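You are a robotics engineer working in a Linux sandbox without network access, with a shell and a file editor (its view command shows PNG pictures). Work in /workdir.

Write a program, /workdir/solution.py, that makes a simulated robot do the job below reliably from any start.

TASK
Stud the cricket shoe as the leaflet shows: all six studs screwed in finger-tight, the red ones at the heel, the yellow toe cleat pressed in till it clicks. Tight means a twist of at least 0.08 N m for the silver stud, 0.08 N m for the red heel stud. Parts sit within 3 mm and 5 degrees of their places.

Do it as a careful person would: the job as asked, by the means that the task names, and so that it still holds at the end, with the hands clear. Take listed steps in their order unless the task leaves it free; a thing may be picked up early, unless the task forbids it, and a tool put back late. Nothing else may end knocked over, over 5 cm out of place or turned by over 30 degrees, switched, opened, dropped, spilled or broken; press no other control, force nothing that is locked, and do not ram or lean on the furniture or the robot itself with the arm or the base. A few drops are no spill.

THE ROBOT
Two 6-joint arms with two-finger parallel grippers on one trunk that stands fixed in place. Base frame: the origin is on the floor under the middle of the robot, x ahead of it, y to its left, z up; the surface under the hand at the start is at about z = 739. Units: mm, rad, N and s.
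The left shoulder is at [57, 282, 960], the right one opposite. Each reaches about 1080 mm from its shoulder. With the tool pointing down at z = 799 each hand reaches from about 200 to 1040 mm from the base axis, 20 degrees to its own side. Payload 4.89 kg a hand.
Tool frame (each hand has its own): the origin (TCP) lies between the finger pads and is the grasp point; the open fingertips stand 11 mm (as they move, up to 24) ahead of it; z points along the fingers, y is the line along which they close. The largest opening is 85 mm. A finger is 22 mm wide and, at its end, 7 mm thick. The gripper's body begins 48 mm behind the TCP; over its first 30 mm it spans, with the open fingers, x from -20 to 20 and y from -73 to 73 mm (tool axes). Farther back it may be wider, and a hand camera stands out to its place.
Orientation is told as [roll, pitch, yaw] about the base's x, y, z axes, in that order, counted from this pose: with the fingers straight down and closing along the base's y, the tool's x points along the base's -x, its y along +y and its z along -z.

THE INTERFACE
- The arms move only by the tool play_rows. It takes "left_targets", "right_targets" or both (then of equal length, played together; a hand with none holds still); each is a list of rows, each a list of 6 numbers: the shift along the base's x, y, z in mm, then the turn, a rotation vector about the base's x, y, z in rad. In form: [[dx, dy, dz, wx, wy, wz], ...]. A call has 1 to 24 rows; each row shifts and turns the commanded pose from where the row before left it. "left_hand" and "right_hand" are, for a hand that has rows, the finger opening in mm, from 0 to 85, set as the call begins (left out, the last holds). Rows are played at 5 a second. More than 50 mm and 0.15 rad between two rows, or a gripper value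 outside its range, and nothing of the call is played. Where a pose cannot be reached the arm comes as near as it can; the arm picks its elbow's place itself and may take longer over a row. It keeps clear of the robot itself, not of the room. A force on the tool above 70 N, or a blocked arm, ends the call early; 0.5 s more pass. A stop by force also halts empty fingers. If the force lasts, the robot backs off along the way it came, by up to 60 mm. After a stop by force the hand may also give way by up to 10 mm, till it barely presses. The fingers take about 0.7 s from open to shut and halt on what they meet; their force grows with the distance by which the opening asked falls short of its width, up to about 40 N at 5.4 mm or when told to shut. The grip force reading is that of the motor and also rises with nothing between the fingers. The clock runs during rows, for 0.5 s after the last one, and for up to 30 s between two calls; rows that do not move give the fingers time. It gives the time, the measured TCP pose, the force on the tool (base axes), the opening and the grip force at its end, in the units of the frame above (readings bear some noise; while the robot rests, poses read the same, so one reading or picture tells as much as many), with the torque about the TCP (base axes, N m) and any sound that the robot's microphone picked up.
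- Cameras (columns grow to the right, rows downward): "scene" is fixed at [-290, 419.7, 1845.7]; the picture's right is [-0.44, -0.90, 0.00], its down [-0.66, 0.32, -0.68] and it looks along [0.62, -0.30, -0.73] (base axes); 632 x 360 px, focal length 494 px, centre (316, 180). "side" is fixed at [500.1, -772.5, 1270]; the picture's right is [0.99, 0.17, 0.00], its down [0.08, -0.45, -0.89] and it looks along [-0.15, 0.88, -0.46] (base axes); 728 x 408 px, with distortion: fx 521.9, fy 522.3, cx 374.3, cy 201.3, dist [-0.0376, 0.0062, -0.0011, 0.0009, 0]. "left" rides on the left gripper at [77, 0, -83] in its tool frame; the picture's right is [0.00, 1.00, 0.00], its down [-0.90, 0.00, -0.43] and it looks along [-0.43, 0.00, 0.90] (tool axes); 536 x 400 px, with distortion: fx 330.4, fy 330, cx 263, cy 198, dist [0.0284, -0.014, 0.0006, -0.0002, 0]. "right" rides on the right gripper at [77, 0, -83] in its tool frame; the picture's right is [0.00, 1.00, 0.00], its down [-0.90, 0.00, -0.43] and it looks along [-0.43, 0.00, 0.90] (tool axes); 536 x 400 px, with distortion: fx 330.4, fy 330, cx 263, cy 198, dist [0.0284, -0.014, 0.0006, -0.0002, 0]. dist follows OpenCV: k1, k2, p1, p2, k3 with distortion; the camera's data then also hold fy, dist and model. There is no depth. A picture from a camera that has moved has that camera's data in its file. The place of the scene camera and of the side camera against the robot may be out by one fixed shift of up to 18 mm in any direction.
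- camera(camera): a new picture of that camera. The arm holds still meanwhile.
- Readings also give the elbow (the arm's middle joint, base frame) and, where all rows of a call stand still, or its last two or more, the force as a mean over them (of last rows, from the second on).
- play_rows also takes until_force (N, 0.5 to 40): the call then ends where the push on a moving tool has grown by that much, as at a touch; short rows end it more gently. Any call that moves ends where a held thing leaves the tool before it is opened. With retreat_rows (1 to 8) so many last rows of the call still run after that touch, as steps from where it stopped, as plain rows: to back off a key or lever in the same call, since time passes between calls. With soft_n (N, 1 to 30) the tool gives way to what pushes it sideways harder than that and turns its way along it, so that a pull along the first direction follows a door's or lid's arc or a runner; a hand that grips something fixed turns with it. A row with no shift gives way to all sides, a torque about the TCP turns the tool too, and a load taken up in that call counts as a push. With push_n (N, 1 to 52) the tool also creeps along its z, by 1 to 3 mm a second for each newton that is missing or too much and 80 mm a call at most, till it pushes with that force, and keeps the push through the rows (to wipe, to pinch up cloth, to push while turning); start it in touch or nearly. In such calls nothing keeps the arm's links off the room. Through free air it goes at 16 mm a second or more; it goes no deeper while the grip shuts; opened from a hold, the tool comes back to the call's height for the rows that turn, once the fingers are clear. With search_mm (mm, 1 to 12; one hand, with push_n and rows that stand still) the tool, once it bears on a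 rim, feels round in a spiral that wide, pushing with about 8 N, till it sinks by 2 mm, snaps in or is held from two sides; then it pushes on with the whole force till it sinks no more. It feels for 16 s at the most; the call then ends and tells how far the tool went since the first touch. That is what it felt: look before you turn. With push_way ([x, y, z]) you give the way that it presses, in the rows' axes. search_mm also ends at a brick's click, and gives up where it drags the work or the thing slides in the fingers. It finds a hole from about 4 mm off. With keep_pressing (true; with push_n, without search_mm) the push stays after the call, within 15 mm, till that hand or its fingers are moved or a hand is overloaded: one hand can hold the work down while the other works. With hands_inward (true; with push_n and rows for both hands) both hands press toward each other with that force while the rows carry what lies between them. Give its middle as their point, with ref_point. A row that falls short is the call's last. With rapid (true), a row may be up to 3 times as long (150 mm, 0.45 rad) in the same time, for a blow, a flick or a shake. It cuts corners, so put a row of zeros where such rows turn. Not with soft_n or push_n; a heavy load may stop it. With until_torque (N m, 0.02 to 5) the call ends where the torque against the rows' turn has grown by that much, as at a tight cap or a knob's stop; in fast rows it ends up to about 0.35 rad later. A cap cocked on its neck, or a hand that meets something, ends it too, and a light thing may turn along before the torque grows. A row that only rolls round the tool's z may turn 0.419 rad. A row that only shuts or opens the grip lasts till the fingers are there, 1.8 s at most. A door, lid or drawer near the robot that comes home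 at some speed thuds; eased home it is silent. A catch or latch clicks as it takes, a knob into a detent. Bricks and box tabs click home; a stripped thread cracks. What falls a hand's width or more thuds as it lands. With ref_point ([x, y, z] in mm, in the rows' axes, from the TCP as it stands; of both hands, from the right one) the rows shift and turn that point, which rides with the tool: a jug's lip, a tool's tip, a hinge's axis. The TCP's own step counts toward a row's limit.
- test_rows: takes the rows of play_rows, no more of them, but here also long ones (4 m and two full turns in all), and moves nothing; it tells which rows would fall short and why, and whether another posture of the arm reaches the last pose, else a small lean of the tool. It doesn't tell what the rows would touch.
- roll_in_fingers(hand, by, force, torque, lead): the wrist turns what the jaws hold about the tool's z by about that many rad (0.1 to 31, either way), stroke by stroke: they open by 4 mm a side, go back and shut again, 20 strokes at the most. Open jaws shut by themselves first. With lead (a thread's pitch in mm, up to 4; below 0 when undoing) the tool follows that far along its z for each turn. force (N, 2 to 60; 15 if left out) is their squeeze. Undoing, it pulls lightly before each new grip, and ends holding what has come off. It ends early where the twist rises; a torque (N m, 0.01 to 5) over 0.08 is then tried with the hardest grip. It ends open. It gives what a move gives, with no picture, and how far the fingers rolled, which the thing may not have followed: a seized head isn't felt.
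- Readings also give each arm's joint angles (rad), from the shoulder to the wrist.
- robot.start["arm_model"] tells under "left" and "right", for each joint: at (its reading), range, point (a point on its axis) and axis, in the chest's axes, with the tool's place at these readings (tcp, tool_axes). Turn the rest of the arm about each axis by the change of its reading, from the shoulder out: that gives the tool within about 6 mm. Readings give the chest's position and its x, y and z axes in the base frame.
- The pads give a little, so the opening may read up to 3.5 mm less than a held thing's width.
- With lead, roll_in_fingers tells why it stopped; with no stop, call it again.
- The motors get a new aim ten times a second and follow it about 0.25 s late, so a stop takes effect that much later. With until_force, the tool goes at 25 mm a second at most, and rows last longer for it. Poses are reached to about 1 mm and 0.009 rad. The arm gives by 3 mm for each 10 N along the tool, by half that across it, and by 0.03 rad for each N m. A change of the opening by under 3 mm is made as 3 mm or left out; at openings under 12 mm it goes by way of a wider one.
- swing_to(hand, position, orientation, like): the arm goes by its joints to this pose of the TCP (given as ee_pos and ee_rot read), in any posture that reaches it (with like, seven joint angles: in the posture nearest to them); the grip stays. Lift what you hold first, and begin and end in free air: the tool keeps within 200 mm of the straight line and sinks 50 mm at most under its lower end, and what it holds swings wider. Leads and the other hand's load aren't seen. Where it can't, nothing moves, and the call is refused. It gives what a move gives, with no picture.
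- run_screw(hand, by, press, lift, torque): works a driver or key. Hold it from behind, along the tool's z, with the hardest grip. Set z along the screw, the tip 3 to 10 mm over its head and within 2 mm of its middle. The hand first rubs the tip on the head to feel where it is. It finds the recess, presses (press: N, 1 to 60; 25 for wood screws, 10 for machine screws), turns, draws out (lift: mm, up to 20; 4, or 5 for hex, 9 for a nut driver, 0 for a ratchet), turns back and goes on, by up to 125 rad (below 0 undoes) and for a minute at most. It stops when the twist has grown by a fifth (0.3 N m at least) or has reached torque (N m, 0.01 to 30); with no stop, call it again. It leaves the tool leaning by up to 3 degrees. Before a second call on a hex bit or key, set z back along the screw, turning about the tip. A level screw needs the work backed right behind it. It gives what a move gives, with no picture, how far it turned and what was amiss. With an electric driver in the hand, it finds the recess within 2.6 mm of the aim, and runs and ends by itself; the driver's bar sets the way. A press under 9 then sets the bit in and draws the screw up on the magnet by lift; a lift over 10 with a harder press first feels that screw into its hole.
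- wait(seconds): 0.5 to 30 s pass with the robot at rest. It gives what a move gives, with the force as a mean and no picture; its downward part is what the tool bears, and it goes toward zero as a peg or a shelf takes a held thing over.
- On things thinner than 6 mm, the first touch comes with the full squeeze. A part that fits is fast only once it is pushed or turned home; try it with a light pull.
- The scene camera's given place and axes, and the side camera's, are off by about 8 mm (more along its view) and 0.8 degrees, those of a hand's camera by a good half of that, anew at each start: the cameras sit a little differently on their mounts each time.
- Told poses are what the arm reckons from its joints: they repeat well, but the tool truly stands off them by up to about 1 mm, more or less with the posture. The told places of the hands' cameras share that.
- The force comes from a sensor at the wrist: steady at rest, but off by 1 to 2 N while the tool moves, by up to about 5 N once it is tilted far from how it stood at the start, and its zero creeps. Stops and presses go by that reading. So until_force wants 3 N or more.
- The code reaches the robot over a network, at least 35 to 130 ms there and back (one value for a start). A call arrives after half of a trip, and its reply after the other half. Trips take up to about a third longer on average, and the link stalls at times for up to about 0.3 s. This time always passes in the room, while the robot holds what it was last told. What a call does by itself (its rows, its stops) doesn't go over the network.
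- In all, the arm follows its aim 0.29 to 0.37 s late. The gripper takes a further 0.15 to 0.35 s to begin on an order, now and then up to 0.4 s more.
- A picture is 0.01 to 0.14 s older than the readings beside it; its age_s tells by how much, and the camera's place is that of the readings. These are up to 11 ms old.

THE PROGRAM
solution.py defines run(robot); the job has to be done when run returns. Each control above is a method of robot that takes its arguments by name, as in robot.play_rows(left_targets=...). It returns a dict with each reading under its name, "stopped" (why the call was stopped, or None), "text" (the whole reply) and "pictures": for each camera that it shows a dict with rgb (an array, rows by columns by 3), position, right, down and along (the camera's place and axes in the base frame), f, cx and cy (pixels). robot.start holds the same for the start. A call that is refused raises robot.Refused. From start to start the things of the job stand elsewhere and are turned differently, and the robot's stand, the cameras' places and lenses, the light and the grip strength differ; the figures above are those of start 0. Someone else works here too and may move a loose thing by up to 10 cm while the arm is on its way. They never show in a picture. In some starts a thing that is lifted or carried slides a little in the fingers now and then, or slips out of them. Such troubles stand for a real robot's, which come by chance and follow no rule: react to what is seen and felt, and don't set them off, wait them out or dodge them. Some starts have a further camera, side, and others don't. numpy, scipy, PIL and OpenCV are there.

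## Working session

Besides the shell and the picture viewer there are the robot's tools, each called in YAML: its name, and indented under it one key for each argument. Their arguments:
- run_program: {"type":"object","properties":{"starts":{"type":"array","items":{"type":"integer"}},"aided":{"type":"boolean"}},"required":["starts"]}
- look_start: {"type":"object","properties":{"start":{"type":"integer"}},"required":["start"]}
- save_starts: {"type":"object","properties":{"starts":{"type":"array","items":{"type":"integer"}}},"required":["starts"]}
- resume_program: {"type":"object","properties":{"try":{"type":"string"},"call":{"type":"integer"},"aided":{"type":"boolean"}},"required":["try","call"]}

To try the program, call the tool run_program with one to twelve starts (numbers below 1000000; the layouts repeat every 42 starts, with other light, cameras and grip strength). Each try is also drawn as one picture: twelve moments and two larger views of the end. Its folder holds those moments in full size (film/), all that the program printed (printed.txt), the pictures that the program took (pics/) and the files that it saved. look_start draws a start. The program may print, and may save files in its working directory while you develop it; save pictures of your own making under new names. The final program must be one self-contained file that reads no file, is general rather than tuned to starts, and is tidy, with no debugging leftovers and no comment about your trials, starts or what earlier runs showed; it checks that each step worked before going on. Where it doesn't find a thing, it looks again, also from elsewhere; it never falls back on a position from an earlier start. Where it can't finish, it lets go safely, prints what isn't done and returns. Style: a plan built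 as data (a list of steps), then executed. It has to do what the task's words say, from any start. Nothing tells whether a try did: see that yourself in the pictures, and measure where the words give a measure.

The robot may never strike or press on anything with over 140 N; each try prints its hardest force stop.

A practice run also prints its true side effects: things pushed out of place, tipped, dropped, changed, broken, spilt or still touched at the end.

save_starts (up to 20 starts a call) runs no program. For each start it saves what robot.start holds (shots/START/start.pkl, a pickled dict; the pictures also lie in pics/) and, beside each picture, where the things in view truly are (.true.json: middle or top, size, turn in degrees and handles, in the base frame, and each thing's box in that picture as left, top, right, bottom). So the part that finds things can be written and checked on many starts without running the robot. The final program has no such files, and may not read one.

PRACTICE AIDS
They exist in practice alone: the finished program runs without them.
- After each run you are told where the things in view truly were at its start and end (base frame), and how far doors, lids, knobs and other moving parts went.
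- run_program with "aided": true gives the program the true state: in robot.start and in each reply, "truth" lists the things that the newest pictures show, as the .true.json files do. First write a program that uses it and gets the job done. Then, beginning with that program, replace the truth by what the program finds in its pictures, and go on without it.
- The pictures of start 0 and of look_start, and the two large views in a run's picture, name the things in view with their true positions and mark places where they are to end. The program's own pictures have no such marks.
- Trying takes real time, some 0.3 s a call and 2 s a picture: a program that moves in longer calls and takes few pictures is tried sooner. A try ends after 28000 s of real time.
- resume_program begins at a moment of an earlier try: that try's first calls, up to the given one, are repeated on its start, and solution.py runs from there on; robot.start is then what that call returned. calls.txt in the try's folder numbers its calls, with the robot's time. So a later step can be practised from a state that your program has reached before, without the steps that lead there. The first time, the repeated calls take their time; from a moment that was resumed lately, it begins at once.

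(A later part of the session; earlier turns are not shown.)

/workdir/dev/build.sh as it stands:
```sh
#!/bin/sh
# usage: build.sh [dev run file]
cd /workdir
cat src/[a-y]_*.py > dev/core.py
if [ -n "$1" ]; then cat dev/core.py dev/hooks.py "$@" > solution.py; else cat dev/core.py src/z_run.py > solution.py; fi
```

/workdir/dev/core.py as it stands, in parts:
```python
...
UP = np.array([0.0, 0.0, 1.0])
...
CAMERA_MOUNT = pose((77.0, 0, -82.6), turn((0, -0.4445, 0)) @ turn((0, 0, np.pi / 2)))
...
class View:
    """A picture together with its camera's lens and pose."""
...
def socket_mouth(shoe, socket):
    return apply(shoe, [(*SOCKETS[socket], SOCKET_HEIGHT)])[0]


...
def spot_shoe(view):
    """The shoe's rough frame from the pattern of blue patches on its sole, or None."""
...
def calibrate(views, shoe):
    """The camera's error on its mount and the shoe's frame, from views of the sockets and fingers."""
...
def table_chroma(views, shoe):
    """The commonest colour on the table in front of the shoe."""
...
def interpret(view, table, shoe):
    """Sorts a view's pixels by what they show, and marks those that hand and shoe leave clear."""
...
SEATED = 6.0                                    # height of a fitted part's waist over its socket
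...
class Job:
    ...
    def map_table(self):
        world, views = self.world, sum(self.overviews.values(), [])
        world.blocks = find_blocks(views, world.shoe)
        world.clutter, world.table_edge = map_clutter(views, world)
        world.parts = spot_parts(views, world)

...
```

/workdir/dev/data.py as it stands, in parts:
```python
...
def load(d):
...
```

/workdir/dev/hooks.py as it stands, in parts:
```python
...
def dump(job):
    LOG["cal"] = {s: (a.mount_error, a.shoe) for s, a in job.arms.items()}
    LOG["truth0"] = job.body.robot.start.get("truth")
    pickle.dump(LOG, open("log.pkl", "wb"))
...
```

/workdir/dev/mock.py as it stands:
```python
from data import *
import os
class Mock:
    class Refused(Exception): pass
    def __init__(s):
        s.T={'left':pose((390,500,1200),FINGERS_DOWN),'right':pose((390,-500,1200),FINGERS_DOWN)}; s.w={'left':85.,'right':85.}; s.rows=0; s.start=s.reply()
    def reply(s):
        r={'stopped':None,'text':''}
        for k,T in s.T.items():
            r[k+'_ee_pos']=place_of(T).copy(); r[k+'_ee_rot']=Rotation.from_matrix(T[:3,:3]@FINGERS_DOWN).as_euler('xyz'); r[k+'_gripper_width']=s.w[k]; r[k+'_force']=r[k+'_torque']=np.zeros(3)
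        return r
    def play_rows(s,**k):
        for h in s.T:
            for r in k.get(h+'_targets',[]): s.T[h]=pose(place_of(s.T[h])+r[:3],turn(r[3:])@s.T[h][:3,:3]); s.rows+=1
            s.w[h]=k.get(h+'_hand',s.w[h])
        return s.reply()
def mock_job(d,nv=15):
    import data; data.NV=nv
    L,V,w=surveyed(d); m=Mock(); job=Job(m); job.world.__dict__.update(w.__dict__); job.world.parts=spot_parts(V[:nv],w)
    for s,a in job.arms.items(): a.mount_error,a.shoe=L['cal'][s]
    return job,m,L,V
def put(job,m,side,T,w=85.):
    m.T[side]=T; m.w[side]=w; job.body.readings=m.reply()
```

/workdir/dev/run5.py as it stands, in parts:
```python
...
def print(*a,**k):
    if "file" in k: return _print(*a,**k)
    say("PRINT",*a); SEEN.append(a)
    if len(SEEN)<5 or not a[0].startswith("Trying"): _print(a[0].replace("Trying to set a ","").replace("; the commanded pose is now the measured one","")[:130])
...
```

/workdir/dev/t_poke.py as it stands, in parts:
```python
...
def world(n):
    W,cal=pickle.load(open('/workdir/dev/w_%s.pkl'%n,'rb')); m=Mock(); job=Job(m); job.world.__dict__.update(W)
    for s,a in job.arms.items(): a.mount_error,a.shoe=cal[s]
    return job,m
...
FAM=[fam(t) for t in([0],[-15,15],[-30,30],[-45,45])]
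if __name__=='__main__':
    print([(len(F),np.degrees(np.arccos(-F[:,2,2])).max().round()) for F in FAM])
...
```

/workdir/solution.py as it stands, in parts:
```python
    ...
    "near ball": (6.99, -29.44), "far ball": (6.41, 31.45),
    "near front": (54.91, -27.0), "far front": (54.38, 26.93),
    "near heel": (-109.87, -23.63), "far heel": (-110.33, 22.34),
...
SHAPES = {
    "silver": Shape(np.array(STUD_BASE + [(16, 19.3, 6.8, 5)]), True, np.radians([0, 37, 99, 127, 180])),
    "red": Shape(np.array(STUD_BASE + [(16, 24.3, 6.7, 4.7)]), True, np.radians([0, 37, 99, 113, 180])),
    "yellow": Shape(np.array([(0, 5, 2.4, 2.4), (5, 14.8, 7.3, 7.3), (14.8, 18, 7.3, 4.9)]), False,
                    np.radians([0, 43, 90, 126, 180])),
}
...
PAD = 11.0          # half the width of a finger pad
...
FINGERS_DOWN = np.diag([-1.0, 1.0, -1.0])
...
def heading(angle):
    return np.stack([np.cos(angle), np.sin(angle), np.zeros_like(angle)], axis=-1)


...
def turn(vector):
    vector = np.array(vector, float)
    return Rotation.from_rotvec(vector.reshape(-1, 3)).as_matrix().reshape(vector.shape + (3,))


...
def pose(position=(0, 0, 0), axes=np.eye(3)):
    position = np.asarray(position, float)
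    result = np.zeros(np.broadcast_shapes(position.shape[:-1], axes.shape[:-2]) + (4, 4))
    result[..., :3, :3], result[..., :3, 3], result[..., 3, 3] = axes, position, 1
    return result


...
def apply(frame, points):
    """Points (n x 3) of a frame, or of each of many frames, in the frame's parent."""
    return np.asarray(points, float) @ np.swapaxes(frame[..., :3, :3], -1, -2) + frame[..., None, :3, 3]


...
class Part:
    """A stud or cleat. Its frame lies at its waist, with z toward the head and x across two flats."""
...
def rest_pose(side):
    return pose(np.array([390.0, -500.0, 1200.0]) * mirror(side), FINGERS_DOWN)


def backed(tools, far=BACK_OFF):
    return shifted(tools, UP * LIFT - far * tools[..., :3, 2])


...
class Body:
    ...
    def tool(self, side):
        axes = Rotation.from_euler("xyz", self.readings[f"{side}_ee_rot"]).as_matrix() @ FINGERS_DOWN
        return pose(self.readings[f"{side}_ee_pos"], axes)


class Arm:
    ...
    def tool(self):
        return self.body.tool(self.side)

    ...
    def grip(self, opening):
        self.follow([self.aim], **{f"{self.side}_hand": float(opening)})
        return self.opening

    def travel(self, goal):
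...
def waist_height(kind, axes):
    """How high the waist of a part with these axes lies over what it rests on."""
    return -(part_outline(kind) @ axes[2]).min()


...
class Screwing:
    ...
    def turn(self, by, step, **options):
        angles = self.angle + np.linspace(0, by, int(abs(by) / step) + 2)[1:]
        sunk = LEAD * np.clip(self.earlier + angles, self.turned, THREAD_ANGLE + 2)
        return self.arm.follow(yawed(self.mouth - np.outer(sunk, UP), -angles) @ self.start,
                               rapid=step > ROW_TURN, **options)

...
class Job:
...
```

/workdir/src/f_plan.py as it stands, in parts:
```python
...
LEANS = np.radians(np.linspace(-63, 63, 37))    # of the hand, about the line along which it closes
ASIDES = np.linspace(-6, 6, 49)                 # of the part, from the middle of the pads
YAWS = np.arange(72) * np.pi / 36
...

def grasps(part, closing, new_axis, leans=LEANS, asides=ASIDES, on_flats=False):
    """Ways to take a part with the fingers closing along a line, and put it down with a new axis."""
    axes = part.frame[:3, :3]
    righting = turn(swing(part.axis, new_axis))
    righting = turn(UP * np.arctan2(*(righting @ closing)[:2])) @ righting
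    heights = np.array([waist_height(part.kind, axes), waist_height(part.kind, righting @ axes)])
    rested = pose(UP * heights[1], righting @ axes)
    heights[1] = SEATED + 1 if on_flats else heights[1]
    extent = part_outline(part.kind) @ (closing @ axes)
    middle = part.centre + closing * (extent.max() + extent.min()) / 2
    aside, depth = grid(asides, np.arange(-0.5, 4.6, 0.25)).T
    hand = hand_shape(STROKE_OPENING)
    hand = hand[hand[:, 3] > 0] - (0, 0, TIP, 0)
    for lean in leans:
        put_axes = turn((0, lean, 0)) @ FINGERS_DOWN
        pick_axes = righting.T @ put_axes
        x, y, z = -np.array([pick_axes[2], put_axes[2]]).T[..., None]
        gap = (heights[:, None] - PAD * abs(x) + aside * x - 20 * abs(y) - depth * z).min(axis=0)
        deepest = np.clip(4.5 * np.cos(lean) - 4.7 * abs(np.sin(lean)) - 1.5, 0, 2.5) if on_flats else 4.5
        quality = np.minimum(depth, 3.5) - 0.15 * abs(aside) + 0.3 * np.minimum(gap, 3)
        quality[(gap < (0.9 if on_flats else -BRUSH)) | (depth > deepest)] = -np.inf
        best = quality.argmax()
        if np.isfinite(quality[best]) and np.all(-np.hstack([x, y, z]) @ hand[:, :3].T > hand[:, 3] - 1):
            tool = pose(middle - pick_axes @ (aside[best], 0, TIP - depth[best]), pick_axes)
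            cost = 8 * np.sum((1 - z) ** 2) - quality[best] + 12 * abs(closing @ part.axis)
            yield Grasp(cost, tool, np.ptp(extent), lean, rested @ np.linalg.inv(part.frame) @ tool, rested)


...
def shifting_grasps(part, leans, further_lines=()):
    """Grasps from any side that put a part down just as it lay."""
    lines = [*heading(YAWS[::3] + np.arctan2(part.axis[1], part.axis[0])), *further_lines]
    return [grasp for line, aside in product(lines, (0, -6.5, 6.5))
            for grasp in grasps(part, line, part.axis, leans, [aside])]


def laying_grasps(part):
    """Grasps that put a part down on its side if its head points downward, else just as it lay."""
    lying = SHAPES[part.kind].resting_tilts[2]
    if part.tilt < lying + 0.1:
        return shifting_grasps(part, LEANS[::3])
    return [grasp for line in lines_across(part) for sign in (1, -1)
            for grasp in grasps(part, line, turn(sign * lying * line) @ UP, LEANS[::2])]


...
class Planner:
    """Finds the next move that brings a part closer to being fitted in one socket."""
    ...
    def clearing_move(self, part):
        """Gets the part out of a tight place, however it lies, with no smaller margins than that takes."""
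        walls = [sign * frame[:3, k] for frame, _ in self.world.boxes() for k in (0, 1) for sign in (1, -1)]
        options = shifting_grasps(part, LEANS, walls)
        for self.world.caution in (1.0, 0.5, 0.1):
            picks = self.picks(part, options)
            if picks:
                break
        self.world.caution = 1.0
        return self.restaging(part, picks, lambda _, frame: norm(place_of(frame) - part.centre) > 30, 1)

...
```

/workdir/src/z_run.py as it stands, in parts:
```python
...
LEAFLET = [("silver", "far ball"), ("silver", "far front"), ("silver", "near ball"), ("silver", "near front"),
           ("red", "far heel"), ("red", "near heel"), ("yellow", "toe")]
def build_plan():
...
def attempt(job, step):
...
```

```bash
cd /workdir && python - <<'EOF'
p='src/f_plan.py'; s=open(p).read()
def sub(a,b):
    global s
    assert s.count(a)==1,a
    s=s.replace(a,b)
sub('''asides=ASIDES, on_flats=False):''','''asides=ASIDES, cant=0.0, on_flats=False):''')
sub('''        put_axes = turn((0, lean, 0)) @ FINGERS_DOWN
''','''        put_axes = turn((cant, 0, 0)) @ turn((0, lean, 0)) @ FINGERS_DOWN
''')
sub('''        gap = (heights[:, None] - PAD * abs(x) + aside * x - 20 * abs(y) - depth * z).min(axis=0)
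''','''        dip = 20 * abs(y)   # of the lower finger
        gap = (heights[:, None] - PAD * abs(x) + aside * x - dip - depth * z).min(axis=0)
''')
sub('''> hand[:, 3] - 1):''','''> hand[:, 3] - 1 - dip):''')
sub('''def laying_grasps(part):''','''def canted_grasps(part):
    """The same with the hand low and over to one side, so that it reaches further in under the shoe."""
    return [grasp for line, cant in product(heading(YAWS), (-0.3, -0.2, -0.1, 0.1, 0.2, 0.3))
            for grasp in grasps(part, line, part.axis, np.radians(range(46, 63, 2)), 1.5 * ASIDES, cant)]


def laying_grasps(part):''')
sub('''        options = shifting_grasps(part, LEANS, walls)
        for self.world.caution in (1.0, 0.5, 0.1):
''','''        families = shifting_grasps(part, LEANS, walls), canted_grasps(part)
        for self.world.caution, options in product((1.0, 0.5, 0.1), families):
''')
open(p,'w').write(s)
EOF
sh dev/build.sh; python dev/lint.py solution.py
cat > dev/t_cover.py <<'EOF'
from mock import *
from multiprocessing import Pool
cv2.setNumThreads(1)
def world(n):
    W,cal=pickle.load(open('/workdir/dev/w_%s.pkl'%n,'rb')); m=Mock(); job=Job(m); job.world.__dict__.update(W)
    for s,a in job.arms.items(): a.mount_error,a.shoe=cal[s]
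    return job,m
def row(a):
    n,y=a; job,m=world(n); w=job.world; P=Planner(w,list(job.arms.values()),'near front','silver'); rnd=np.random.default_rng(y+500); out=''; slow=0
    for x in range(30,121,15):
        k=['silver','red','yellow'][rnd.integers(3)]; tilt=SHAPES[k].resting_tilts[[1,2,2,3,3,4][rnd.integers(6)]]
        R=Rotation.from_euler('ZYZ',[rnd.uniform(0,6.3),tilt,0]).as_matrix()
        p=Part(k,pose(apply(w.shoe,[(x,y,waist_height(k,R))])[0],R)); w.parts=[p]; P.patience=1500; t=time.time()
        mv=P.clearing_move(p); slow=max(slow,time.time()-t)
        c='X' if not mv else '.123'[round(abs(mv.pick.grasp.tool[2,1])*10)]; e=' '
        if mv:
            arm=mv.pick.arm
            for s,b in job.arms.items(): put(job,m,s,rest_pose(s),mv.pick.opening); b.aim=b.tool
            try:
                arm.travel(backed(mv.pick.grasp.tool)); w.parts=[]; arm.load=Part(k,np.linalg.inv(mv.pick.grasp.tool)@p.frame); arm.grip(15)
                arm.travel(backed(mv.frame@np.linalg.inv(arm.load.frame)))
            except Trouble: e='!'
            arm.load=None
        out+=c+e
    return out+'%3.0f'%slow
if __name__=='__main__':
    ys=range(60,-31,-15); N=sys.argv[1:]
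    with Pool(2) as p: R=p.map(row,[(n,y) for y in ys for n in N])
    for i,y in enumerate(ys): print('%4d'%y,' | '.join(R[i*len(N):(i+1)*len(N)]))
EOF
time timeout 560 python dev/t_cover.py 271982 589281 750216 604845
```

```text
def run
long lines []
  60 . . . . . . .   2 | X . . . . . .   3 | 3!2 2 1 . . .   3 | X X X X . . .   4
  45 . . . . . . .   3 | X X X X X X .   3 | X 3 2 3 2 . .   4 | X X X X X 3 2   5
  30 X 3 . . 1 . .   4 | X X X X X 3 2   3 | X X 3 3 3 . .   4 | X X X X X 3 2   5
  15 X X X 3 3 . .   4 | X X X X 3 3 2   3 | X X X 3 . . .   4 | X X X X 3 3 .   5
   0 X X 3 3 1 1 2   5 | X X 3 3 3 . .   4 | X X 3 3 . . .   5 | X X X 3 3 . .   5
 -15 X 3 3 3 3 . .   4 | 3 3 3 3 2 . .   3 | X 3 3 3 2 . .   4 | X 3 3 3 . . .   4
 -30 3 3 3 . . . .   2 | 3 . . . . . .   1 | 3 3 3 . . . .   4 | 3 . . . . . .   2
real	7m33.760s
user	14m0.205s
sys	0m3.742s
```

```bash
cd /workdir && tail -3 runs/043_start271982/calls.txt; tail -3 runs/042_start589281/calls.txt; cat > dev/run9.py <<'EOF'

import glob, json
def from_pics(d):
    V=[]
    for f in sorted(glob.glob(d+'/pics/*.png'),key=lambda f:int(f.split('/')[-1].split('_')[0]))[:24]:
        n,side=f.split('/')[-1][:-4].split('_')
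        if int(n)==0: continue
        p=json.load(open(f[:-3]+'json')); p['rgb']=cv2.imread(f)[...,::-1]
        v=View(p,None,85.); v.tool=v.told@np.linalg.inv(CAMERA_MOUNT); v.side=side; V.append(v)
    return V
def run(robot):
    d,done=('043_start271982',5) if robot.start['t']>2050 else ('042_start589281',3)
    V=from_pics('/workdir/runs/'+d); job=Job(robot); w=job.world; w.shoe=spot_shoe(V[0]); k=1
    for side in('left','right'):
        a=job.arms[side]; vs=V[k:k+7]; k+=7
        a.mount_error,a.shoe=calibrate(vs[:4],w.shoe); w.shoe=a.shoe
        for v in vs: v.frame=v.told@a.mount_error
        a.table_colour=table_chroma(vs,a.shoe); job.overviews[a]=[interpret(v,a.table_colour,a.shoe) for v in vs]
    job.map_table()
    for kind,socket in LEAFLET[:done]: w.fitted[socket]=Part(kind,pose(socket_mouth(w.shoe,socket)+UP*SEATED))
    job.is_part_lost=True; plan=build_plan()
    try:
        for step in plan[4+3*done:][:3]+plan[-1:]:
            if not attempt(job,step._replace(tries=min(step.tries,10))): print("gave up"); break
    finally: dump(job)
EOF
sh dev/build.sh src/z_run.py dev/run5.py dev/run9.py
```

```text
816 2051.7 s play_rows
817 2051.8 s camera
818 2063.9 s play_rows
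886 2026.7 s play_rows
887 2026.8 s camera
888 2038.3 s play_rows
```

resume_program:
  try: "043_start271982"
  call: 818
  aided: true

```text
start 271982: the program ran to its end; ended at 2458 s after 166 calls; force stops 0; side effects: none; picture: runs/044_start271982/film.png
truly, at the start (base frame, mm): silver stud middle [384.0, 79.0, 756.0], turned 74.0 degrees; silver stud middle [442.0, -166.0, 756.0], turned -112.0 degrees; silver stud middle [287.0, -241.0, 754.0], turned -167.0 degrees; silver stud middle [404.0, -305.0, 756.0], turned -64.0 degrees; red heel stud middle [443.0, -16.0, 754.0], turned -121.0 degrees; red heel stud middle [426.0, -252.0, 754.0], turned -148.0 degrees; yellow toe cleat middle [301.0, -104.0, 754.0], turned 166.0 degrees; stud leaflet middle [741.0, -199.0, 879.0], turned -79.0 degrees; dark side brush middle [550.0, -491.0, 762.0], turned -92.0 degrees; black riser middle [432.0, -452.0, 768.0], turned -88.0 degrees; orange nozzle middle [426.0, 179.0, 790.0], turned -94.0 degrees; orange nozzle middle [473.0, 252.0, 790.0], turned -94.0 degrees; long air duct middle [600.0, 242.0, 807.0], turned -89.0 degrees; orange clamp knob middle [341.0, -459.0, 755.0], turned -92.0 degrees; boot brush leaflet middle [767.0, -699.0, 879.0], turned -92.0 degrees; short air duct middle [598.0, 172.0, 779.0], turned -89.0 degrees
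truly, at the end (base frame, mm): silver stud middle [547.0, -163.0, 923.0], turned 141.0 degrees; silver stud middle [486.0, -161.0, 923.0], turned -46.0 degrees; silver stud middle [487.0, -209.0, 923.0], turned -45.0 degrees; silver stud middle [541.0, -211.0, 923.0], turned 17.0 degrees; red heel stud middle [543.0, -46.0, 925.0], turned -35.0 degrees; red heel stud middle [497.0, -44.0, 925.0], turned -95.0 degrees; yellow toe cleat middle [301.0, -104.0, 754.0], turned 166.0 degrees; charcoal filter middle [388.0, 480.0, 771.0], turned -88.0 degrees; black riser middle [432.0, -452.0, 768.0], turned -88.0 degrees; flat tread brush middle [347.0, -590.0, 766.0], turned -94.0 degrees; orange clamp knob middle [341.0, -459.0, 755.0], turned -92.0 degrees
```

resume_program:
  try: "042_start589281"
  call: 888
  aided: true

```text
start 589281: the program ran to its end; ended at 2404 s after 167 calls; force stops 0; side effects: none; picture: runs/045_start589281/film.png
truly, at the start (base frame, mm): silver stud middle [675.0, 180.0, 752.0], turned 124.0 degrees; silver stud middle [630.0, -58.0, 754.0], turned 118.0 degrees; silver stud middle [579.0, -133.0, 754.0], turned 138.0 degrees; silver stud middle [576.0, -248.0, 754.0], turned -9.0 degrees; red heel stud middle [610.0, 59.0, 752.0], turned -166.0 degrees; red heel stud middle [620.0, -160.0, 752.0], turned 64.0 degrees; yellow toe cleat middle [630.0, -18.0, 752.0], turned 54.0 degrees; orange nozzle middle [737.0, 243.0, 788.0], turned -96.0 degrees; long stud block middle [661.0, -173.0, 753.0], turned -94.0 degrees; short stud block middle [704.0, 77.0, 753.0], turned -72.0 degrees
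truly, at the end (base frame, mm): silver stud middle [782.0, -99.0, 921.0], turned 134.0 degrees; silver stud middle [843.0, -104.0, 921.0], turned 14.0 degrees; silver stud middle [834.0, -152.0, 921.0], turned 70.0 degrees; silver stud middle [781.0, -147.0, 921.0], turned 70.0 degrees; red heel stud middle [610.0, 59.0, 752.0], turned -166.0 degrees; red heel stud middle [620.0, -160.0, 752.0], turned 64.0 degrees; yellow toe cleat middle [630.0, -18.0, 752.0], turned 54.0 degrees
```

```bash
cd /workdir && for r in 044_start271982 045_start589281; do grep -m1 -A16 "^PICK" runs/$r/trace.txt | cut -c1-175 | head -13; echo; done; python dev/t_falls.py 02? 03? 041 2>&1 | sed 's/  */ /g' | cut -c1-140 | tail -50
```

```text
PICK right lean 61 put lean 60 to tilt 99 cost 4.6 open 28 [69.1  -4.39  7.94]
42 2158.2 r grip<take<_t 1 [558.7, -309.2, 907.1] [-0.002, -0.494, 2.098] F [-0.8, 1.3, -0.2] Tz -0.02 w 28.3 0.1
43 2170.9 r travel<take<_t 24 [473.3, -293.8, 944.0] [0.255, -0.131, 0.958] F [-0.8, 1.6, -0.3] Tz 0.0 w 28.3 0.1
44 2176.3 r travel<take<_t 24 [384.7, -263.1, 869.6] [0.203, 0.403, -1.433] F [-0.9, 1.7, 0.3] Tz -0.08 w 28.3 0.0
45 2180.0 r travel<take<_t 15 [491.3, -266.8, 796.9] [0.548, 0.974, -1.279] F [-1.9, 3.7, 0.2] Tz -0.35 w 28.3 0.1
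46 camera right view 17
   > track red shift(tool) [-0.2  -0.08 -0.13] match 0.52 at [-15.21  -2.64  60.83]
47 2182.5 r glide<come_down<take 4 [501.2, -238.3, 781.1] [0.548, 0.972, -1.281] F [-1.7, 3.1, -0.4] Tz -0.31 w 28.3 0.0
48 2185.4 r glide<come_down<take 11 [500.9, -238.4, 772.7] [0.548, 0.972, -1.281] F [-1.6, 3.7, 0.0] Tz -0.32 w 28.3 0.1
49 2187.1 r grip<take<_t 1 [501.0, -238.5, 772.6] [0.553, 0.981, -1.276] F [-1.5, 3.2, 0.3] Tz -0.31 w 17.7 36.8
50 2188.9 r withdraw<take<_t 6 [490.7, -267.0, 797.1] [0.553, 0.981, -1.276] F [-1.2, 3.7, -0.1] Tz -0.29 w 17.7 36.8
51 2196.1 r travel<put_down<pick_for_fitting 24 [448.5, -283.2, 799.2] [0.73, 0.096, -0.476] F [-1.2, 3.1, 0.3] Tz -0.21 w 17.7 37.1
52 2201.6 r travel<put_down<pick_for_fitting 24 [408.5, -350.9, 809.6] [-0.056, 0.035, 1.737] F [0.2, 1.1, -0.4] Tz 0.0 w 17.7 36.6

PICK left lean 58 put lean 58 to tilt 180 cost 4.1 open 28 [-21.79 -21.11  20.32]
38 2125.3 r travel<park<use 24 [415.9, -471.6, 1175.7] [0.038, -0.077, 0.257] F [1.0, -0.1, -0.3] Tz 0.01 w 85.1 0.1
39 2126.7 r travel<park<use 3 [389.8, -500.4, 1199.9] [-0.002, 0.001, 0.0] F [1.3, -0.4, 0.0] Tz 0.01 w 85.1 0.0
40 2128.6 l grip<take<_t 1 [390.2, 499.8, 1199.5] [0.002, 0.0, -0.001] F [0.1, -0.5, -0.7] Tz -0.03 w 27.7 0.0
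41 2134.3 l travel<take<_t 24 [729.4, -57.3, 836.0] [0.183, 1.004, -2.721] F [-0.8, 0.3, -0.1] Tz -0.16 w 27.7 0.1
42 2136.3 l travel<take<_t 6 [752.3, -78.9, 809.3] [0.185, 1.004, -2.721] F [-0.9, 0.3, 0.0] Tz -0.15 w 27.7 0.1
43 camera left view 17
   > track silver shift(tool) [ 0.2  -0.39  0.13] match 0.56 at [-15.94  -0.57  59.64]
44 2138.9 l glide<come_down<take 4 [781.2, -72.7, 790.8] [0.185, 1.004, -2.719] F [-0.8, 0.1, -0.6] Tz -0.12 w 27.7 0.1
45 2141.9 l glide<come_down<take 11 [781.5, -72.5, 783.0] [0.185, 1.004, -2.719] F [-0.6, 0.6, -0.3] Tz -0.17 w 27.7 0.1
46 2143.3 l grip<take<_t 1 [781.5, -72.5, 783.0] [0.185, 1.004, -2.719] F [-0.8, 0.4, -0.3] Tz -0.15 w 17.1 30.9
47 2145.3 l withdraw<take<_t 6 [752.2, -79.0, 809.5] [0.185, 1.004, -2.719] F [-0.5, 0.1, -0.6] Tz -0.13 w 17.1 31.1
48 2147.1 l travel<put_down<pick_for_fitting 5 [674.1, -59.5, 797.4] [0.187, 1.006, -2.463] F [-0.5, -0.3, -1.0] Tz -0.09 w 17.1 30.6

028/20 travel<offer<_ row 14 of 16 dt 11.0 from [-216. -206. 12.] at [ 15. -42. 218.] d 350 -> (100, -30, 10)
028/22 travel<offer<_ row 19 of 24 dt 7.4 from [-187. -213. 11.] at [-148. -101. 170.] d 198 -> (-160, -30, 10)
028/22 withdraw<free_ row 4 of 6 dt 1.2 from [-99. -73. 14.] at [-98. -74. 24.] d 10 -> (-240, -90, 10)
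028/24 withdraw<take< row 6 of 6 dt 1.8 from [ 99. -192. 11.] at [ 99. -192. 54.] d 43 -> (120, -180, 10)
028/24 withdraw<take< row 6 of 6 dt 1.8 from [-239. -91. 10.] at [-237. -92. 52.] d 42 ->
028/27 travel<put_dow row 13 of 23 dt 5.4 from [211. -90. 10.] at [202. -98. 43.] d 35 -> (240, -120, 10)
028/27 glide<come_dow row 4 of 4 dt 9.8 from [118. -94. 10.] at [122. -90. 18.] d 10 -> (100, -90, 10)
028/27 glide<come_dow row 4 of 4 dt 10.2 from [151. -88. 12.] at [149. -92. 17.] d 7 -> (160, -90, 10)
028/27 travel<put_dow row 17 of 24 dt 6.3 from [152. -88. 11.] at [ 133. -108. 43.] d 43 -> (190, -120, 10)
034/30 travel<offer<_ row 13 of 24 dt 6.3 from [ 30. -151. 12.] at [ 56. -174. 66.] d 64 -> (50, -160, 10)
034/32 travel<offer<_ row 13 of 19 dt 7.4 from [ 30. -105. 13.] at [ -44. -120. 149.] d 155 -> (-80, -220, 10)
034/32 travel<put_dow row 6 of 24 dt 4.1 from [-241. -121. 9.] at [-229. -132. 41.] d 36 -> (-220, -120, 10)
034/32 travel<offer<_ row 6 of 12 dt 4.4 from [-239. -120. 12.] at [-190. -59. 160.] d 168 -> (-210, -80, 10)
034/32 travel<put_dow row 8 of 24 dt 4.4 from [-241. -89. 10.] at [-227. -106. 45.] d 42 -> (-210, -180, 10)
034/32 withdraw<take< row 6 of 6 dt 1.8 from [ -42. -219. 8.] at [ -42. -220. 50.] d 42 ->
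034/38 travel<put_dow row 7 of 24 dt 4.6 from [ 59. -104. 9.] at [ 84. -111. 44.] d 44 -> (130, -120, 10)
034/39 glide<come_dow row 4 of 4 dt 5.3 from [-195. -90. 6.] at [-196. -90. 20.] d 14 ->
034/39 travel<offer<_ row 11 of 12 dt 10.7 from [-224. -120. 9.] at [-123. -49. 215.] d 240 -> (-150, -70, 10)
035/4206 travel<put_dow row 3 of 5 dt 3.1 from [ 57. -72. 12.] at [158. -99. 49.] d 111 -> (90, -100, 10)
036/4210 travel<offer<_ row 11 of 24 dt 12.3 from [-225. -121. 11.] at [-201. -145. 66.] d 64 -> (-220, -100, 10)
036/4211 travel<put_dow row 14 of 24 dt 7.2 from [ -15. -119. 9.] at [ -23. -148. 42.] d 44 -> (-50, -160, 10)
036/4213 travel<put_dow row 22 of 22 dt 7.0 from [ 110. -125. 9.] at [ 87. -141. 39.] d 41 -> (80, -140, 10)
036/4213 travel<put_dow row 10 of 24 dt 4.8 from [117. -88. 10.] at [ 150. -106. 39.] d 48 -> (190, -100, 10)
036/4217 travel<offer<_ row 12 of 17 dt 6.9 from [ 75. -88. 12.] at [ 87. -69. 214.] d 203 ->
036/4218 travel<put_dow row 7 of 18 dt 3.9 from [-168. -208. 9.] at [-175. -178. 41.] d 45 -> (-170, -160, 10)
036/4218 travel<put_dow row 5 of 24 dt 3.4 from [127. -91. 10.] at [ 111. -102. 42.] d 37 -> (110, -120, 10)
037/4210 travel<put_dow row 7 of 24 dt 3.9 from [-210. -90. 10.] at [-194. -117. 41.] d 44 -> (-190, -150, 10)
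037/4210 travel<put_dow row 12 of 19 dt 4.7 from [-226. -119. 11.] at [-220. -142. 38.] d 36 -> (-250, -120, 10)
037/4217 travel<put_dow row 8 of 20 dt 4.1 from [-111. -198. 9.] at [ -68. -180. 44.] d 59 -> (-120, -180, 10)
037/4217 travel<put_dow row 3 of 3 dt 3.2 from [ -33. -123. 7.] at [ -72. -166. 48.] d 70 -> (-100, -190, 10)
037/4221 travel<offer<_ row 10 of 24 dt 5.2 from [ 172. -222. 11.] at [ 137. -151. 66.] d 97 -> (140, -150, 30)
037/4221 travel<offer<_ row 4 of 24 dt 4.0 from [ -21. -184. 12.] at [ -19. -182. 56.] d 44 -> (-30, -170, 10)
037/4221 travel<offer<_ row 15 of 24 dt 6.2 from [ 138. -148. 30.] at [ 80. -151. 83.] d 79 -> (80, -140, 30)
037/4221 travel<put_dow row 5 of 18 dt 3.6 from [ -46. -104. 9.] at [ -36. -122. 39.] d 36 -> (-60, -90, 10)
037/4223 travel<put_dow row 16 of 24 dt 6.4 from [ 211. -104. 10.] at [ 206. -120. 44.] d 38 -> (230, -140, 10)
037/4223 travel<offer<_ row 5 of 24 dt 4.9 from [ 225. -166. 11.] at [ 163. -169. 57.] d 77 -> (180, -160, 10)
037/4223 travel<put_dow row 15 of 17 dt 16.6 from [ 178. -162. 9.] at [ 181. -159. 48.] d 39 -> (180, -170, 10)
037/4225 travel<offer<_ row 7 of 18 dt 5.5 from [119. -78. 17.] at [ 67. -69. 152.] d 145 -> (70, -40, 10)
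037/4225 withdraw<take< row 6 of 6 dt 1.8 from [-156. -50. 14.] at [-167. -59. 54.] d 43 -> (-160, -50, 10)
037/4225 travel<offer<_ row 13 of 15 dt 5.4 from [ 226. -166. 14.] at [ 20. -30. 195.] d 306 -> (210, 10, 10)
038/4210 travel<put_dow row 12 of 24 dt 9.5 from [ 45. -81. 11.] at [ -11. -177. 70.] d 126 -> (-30, -250, 10)
038/4210 travel<put_dow row 22 of 22 dt 7.0 from [ -32. -250. 8.] at [-209. -120. 51.] d 224 -> (-200, -130, 10)
038/4233 withdraw<take< row 6 of 6 dt 2.0 from [187. -49. 11.] at [187. -48. 54.] d 43 -> (230, -60, 10)
038/4233 withdraw<take< row 6 of 6 dt 2.0 from [ 26. -158. 24.] at [ 25. -158. 68.] d 44 -> (40, -150, 30)
038/4233 travel<offer<_ row 5 of 11 dt 10.3 from [ 91. -91. 10.] at [-98. -79. 196.] d 265 -> (-90, -100, 10)
038/4234 travel<put_dow row 8 of 10 dt 4.1 from [ 15. -197. 10.] at [ 137. -136. 58.] d 144 -> (110, -150, 30)
038/4234 travel<put_dow row 4 of 6 dt 9.8 from [-118. -73. 7.] at [187. -80. 47.] d 308 -> (180, -140, 10)
038/4235 travel<put_dow row 23 of 24 dt 7.0 from [-234. -103. 9.] at [-254. -164. 35.] d 70 -> (-250, -150, 10)
039/4225 travel<put_dow row 19 of 21 dt 6.2 from [ -82. -204. 7.] at [ -40. -119. 49.] d 103 -> (-30, -120, 10)
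039/4225 travel<offer<_ row 23 of 23 dt 9.5 from [ -43. -104. 16.] at [100. 12. 209.] d 267 -> (500, -120, 10)
```

```bash
cd /workdir && sh dev/build.sh && python dev/lint.py solution.py && cp solution.py dev/final_v6.py && diff solution.py dev/final_v5.py; grep -c "development\|pickle\|open(" solution.py
```

```text
def run
long lines []
1194c1194
< def grasps(part, closing, new_axis, leans=LEANS, asides=ASIDES, cant=0.0, on_flats=False):
---
> def grasps(part, closing, new_axis, leans=LEANS, asides=ASIDES, on_flats=False):
1208c1208
<         put_axes = turn((cant, 0, 0)) @ turn((0, lean, 0)) @ FINGERS_DOWN
---
>         put_axes = turn((0, lean, 0)) @ FINGERS_DOWN
1211,1212c1211
<         dip = 20 * abs(y)   # of the lower finger
<         gap = (heights[:, None] - PAD * abs(x) + aside * x - dip - depth * z).min(axis=0)
---
>         gap = (heights[:, None] - PAD * abs(x) + aside * x - 20 * abs(y) - depth * z).min(axis=0)
1217c1216
<         if np.isfinite(quality[best]) and np.all(-np.hstack([x, y, z]) @ hand[:, :3].T > hand[:, 3] - 1 - dip):
---
>         if np.isfinite(quality[best]) and np.all(-np.hstack([x, y, z]) @ hand[:, :3].T > hand[:, 3] - 1):
1241,1246d1239
< def canted_grasps(part):
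<     """The same with the hand low and over to one side, so that it reaches further in under the shoe."""
<     return [grasp for line, cant in product(heading(YAWS), (-0.3, -0.2, -0.1, 0.1, 0.2, 0.3))
<             for grasp in grasps(part, line, part.axis, np.radians(range(46, 63, 2)), 1.5 * ASIDES, cant)]
< 
< 
1383,1384c1376,1377
<         families = shifting_grasps(part, LEANS, walls), canted_grasps(part)
<         for self.world.caution, options in product((1.0, 0.5, 0.1), families):
---
>         options = shifting_grasps(part, LEANS, walls)
>         for self.world.caution in (1.0, 0.5, 0.1):
0
```

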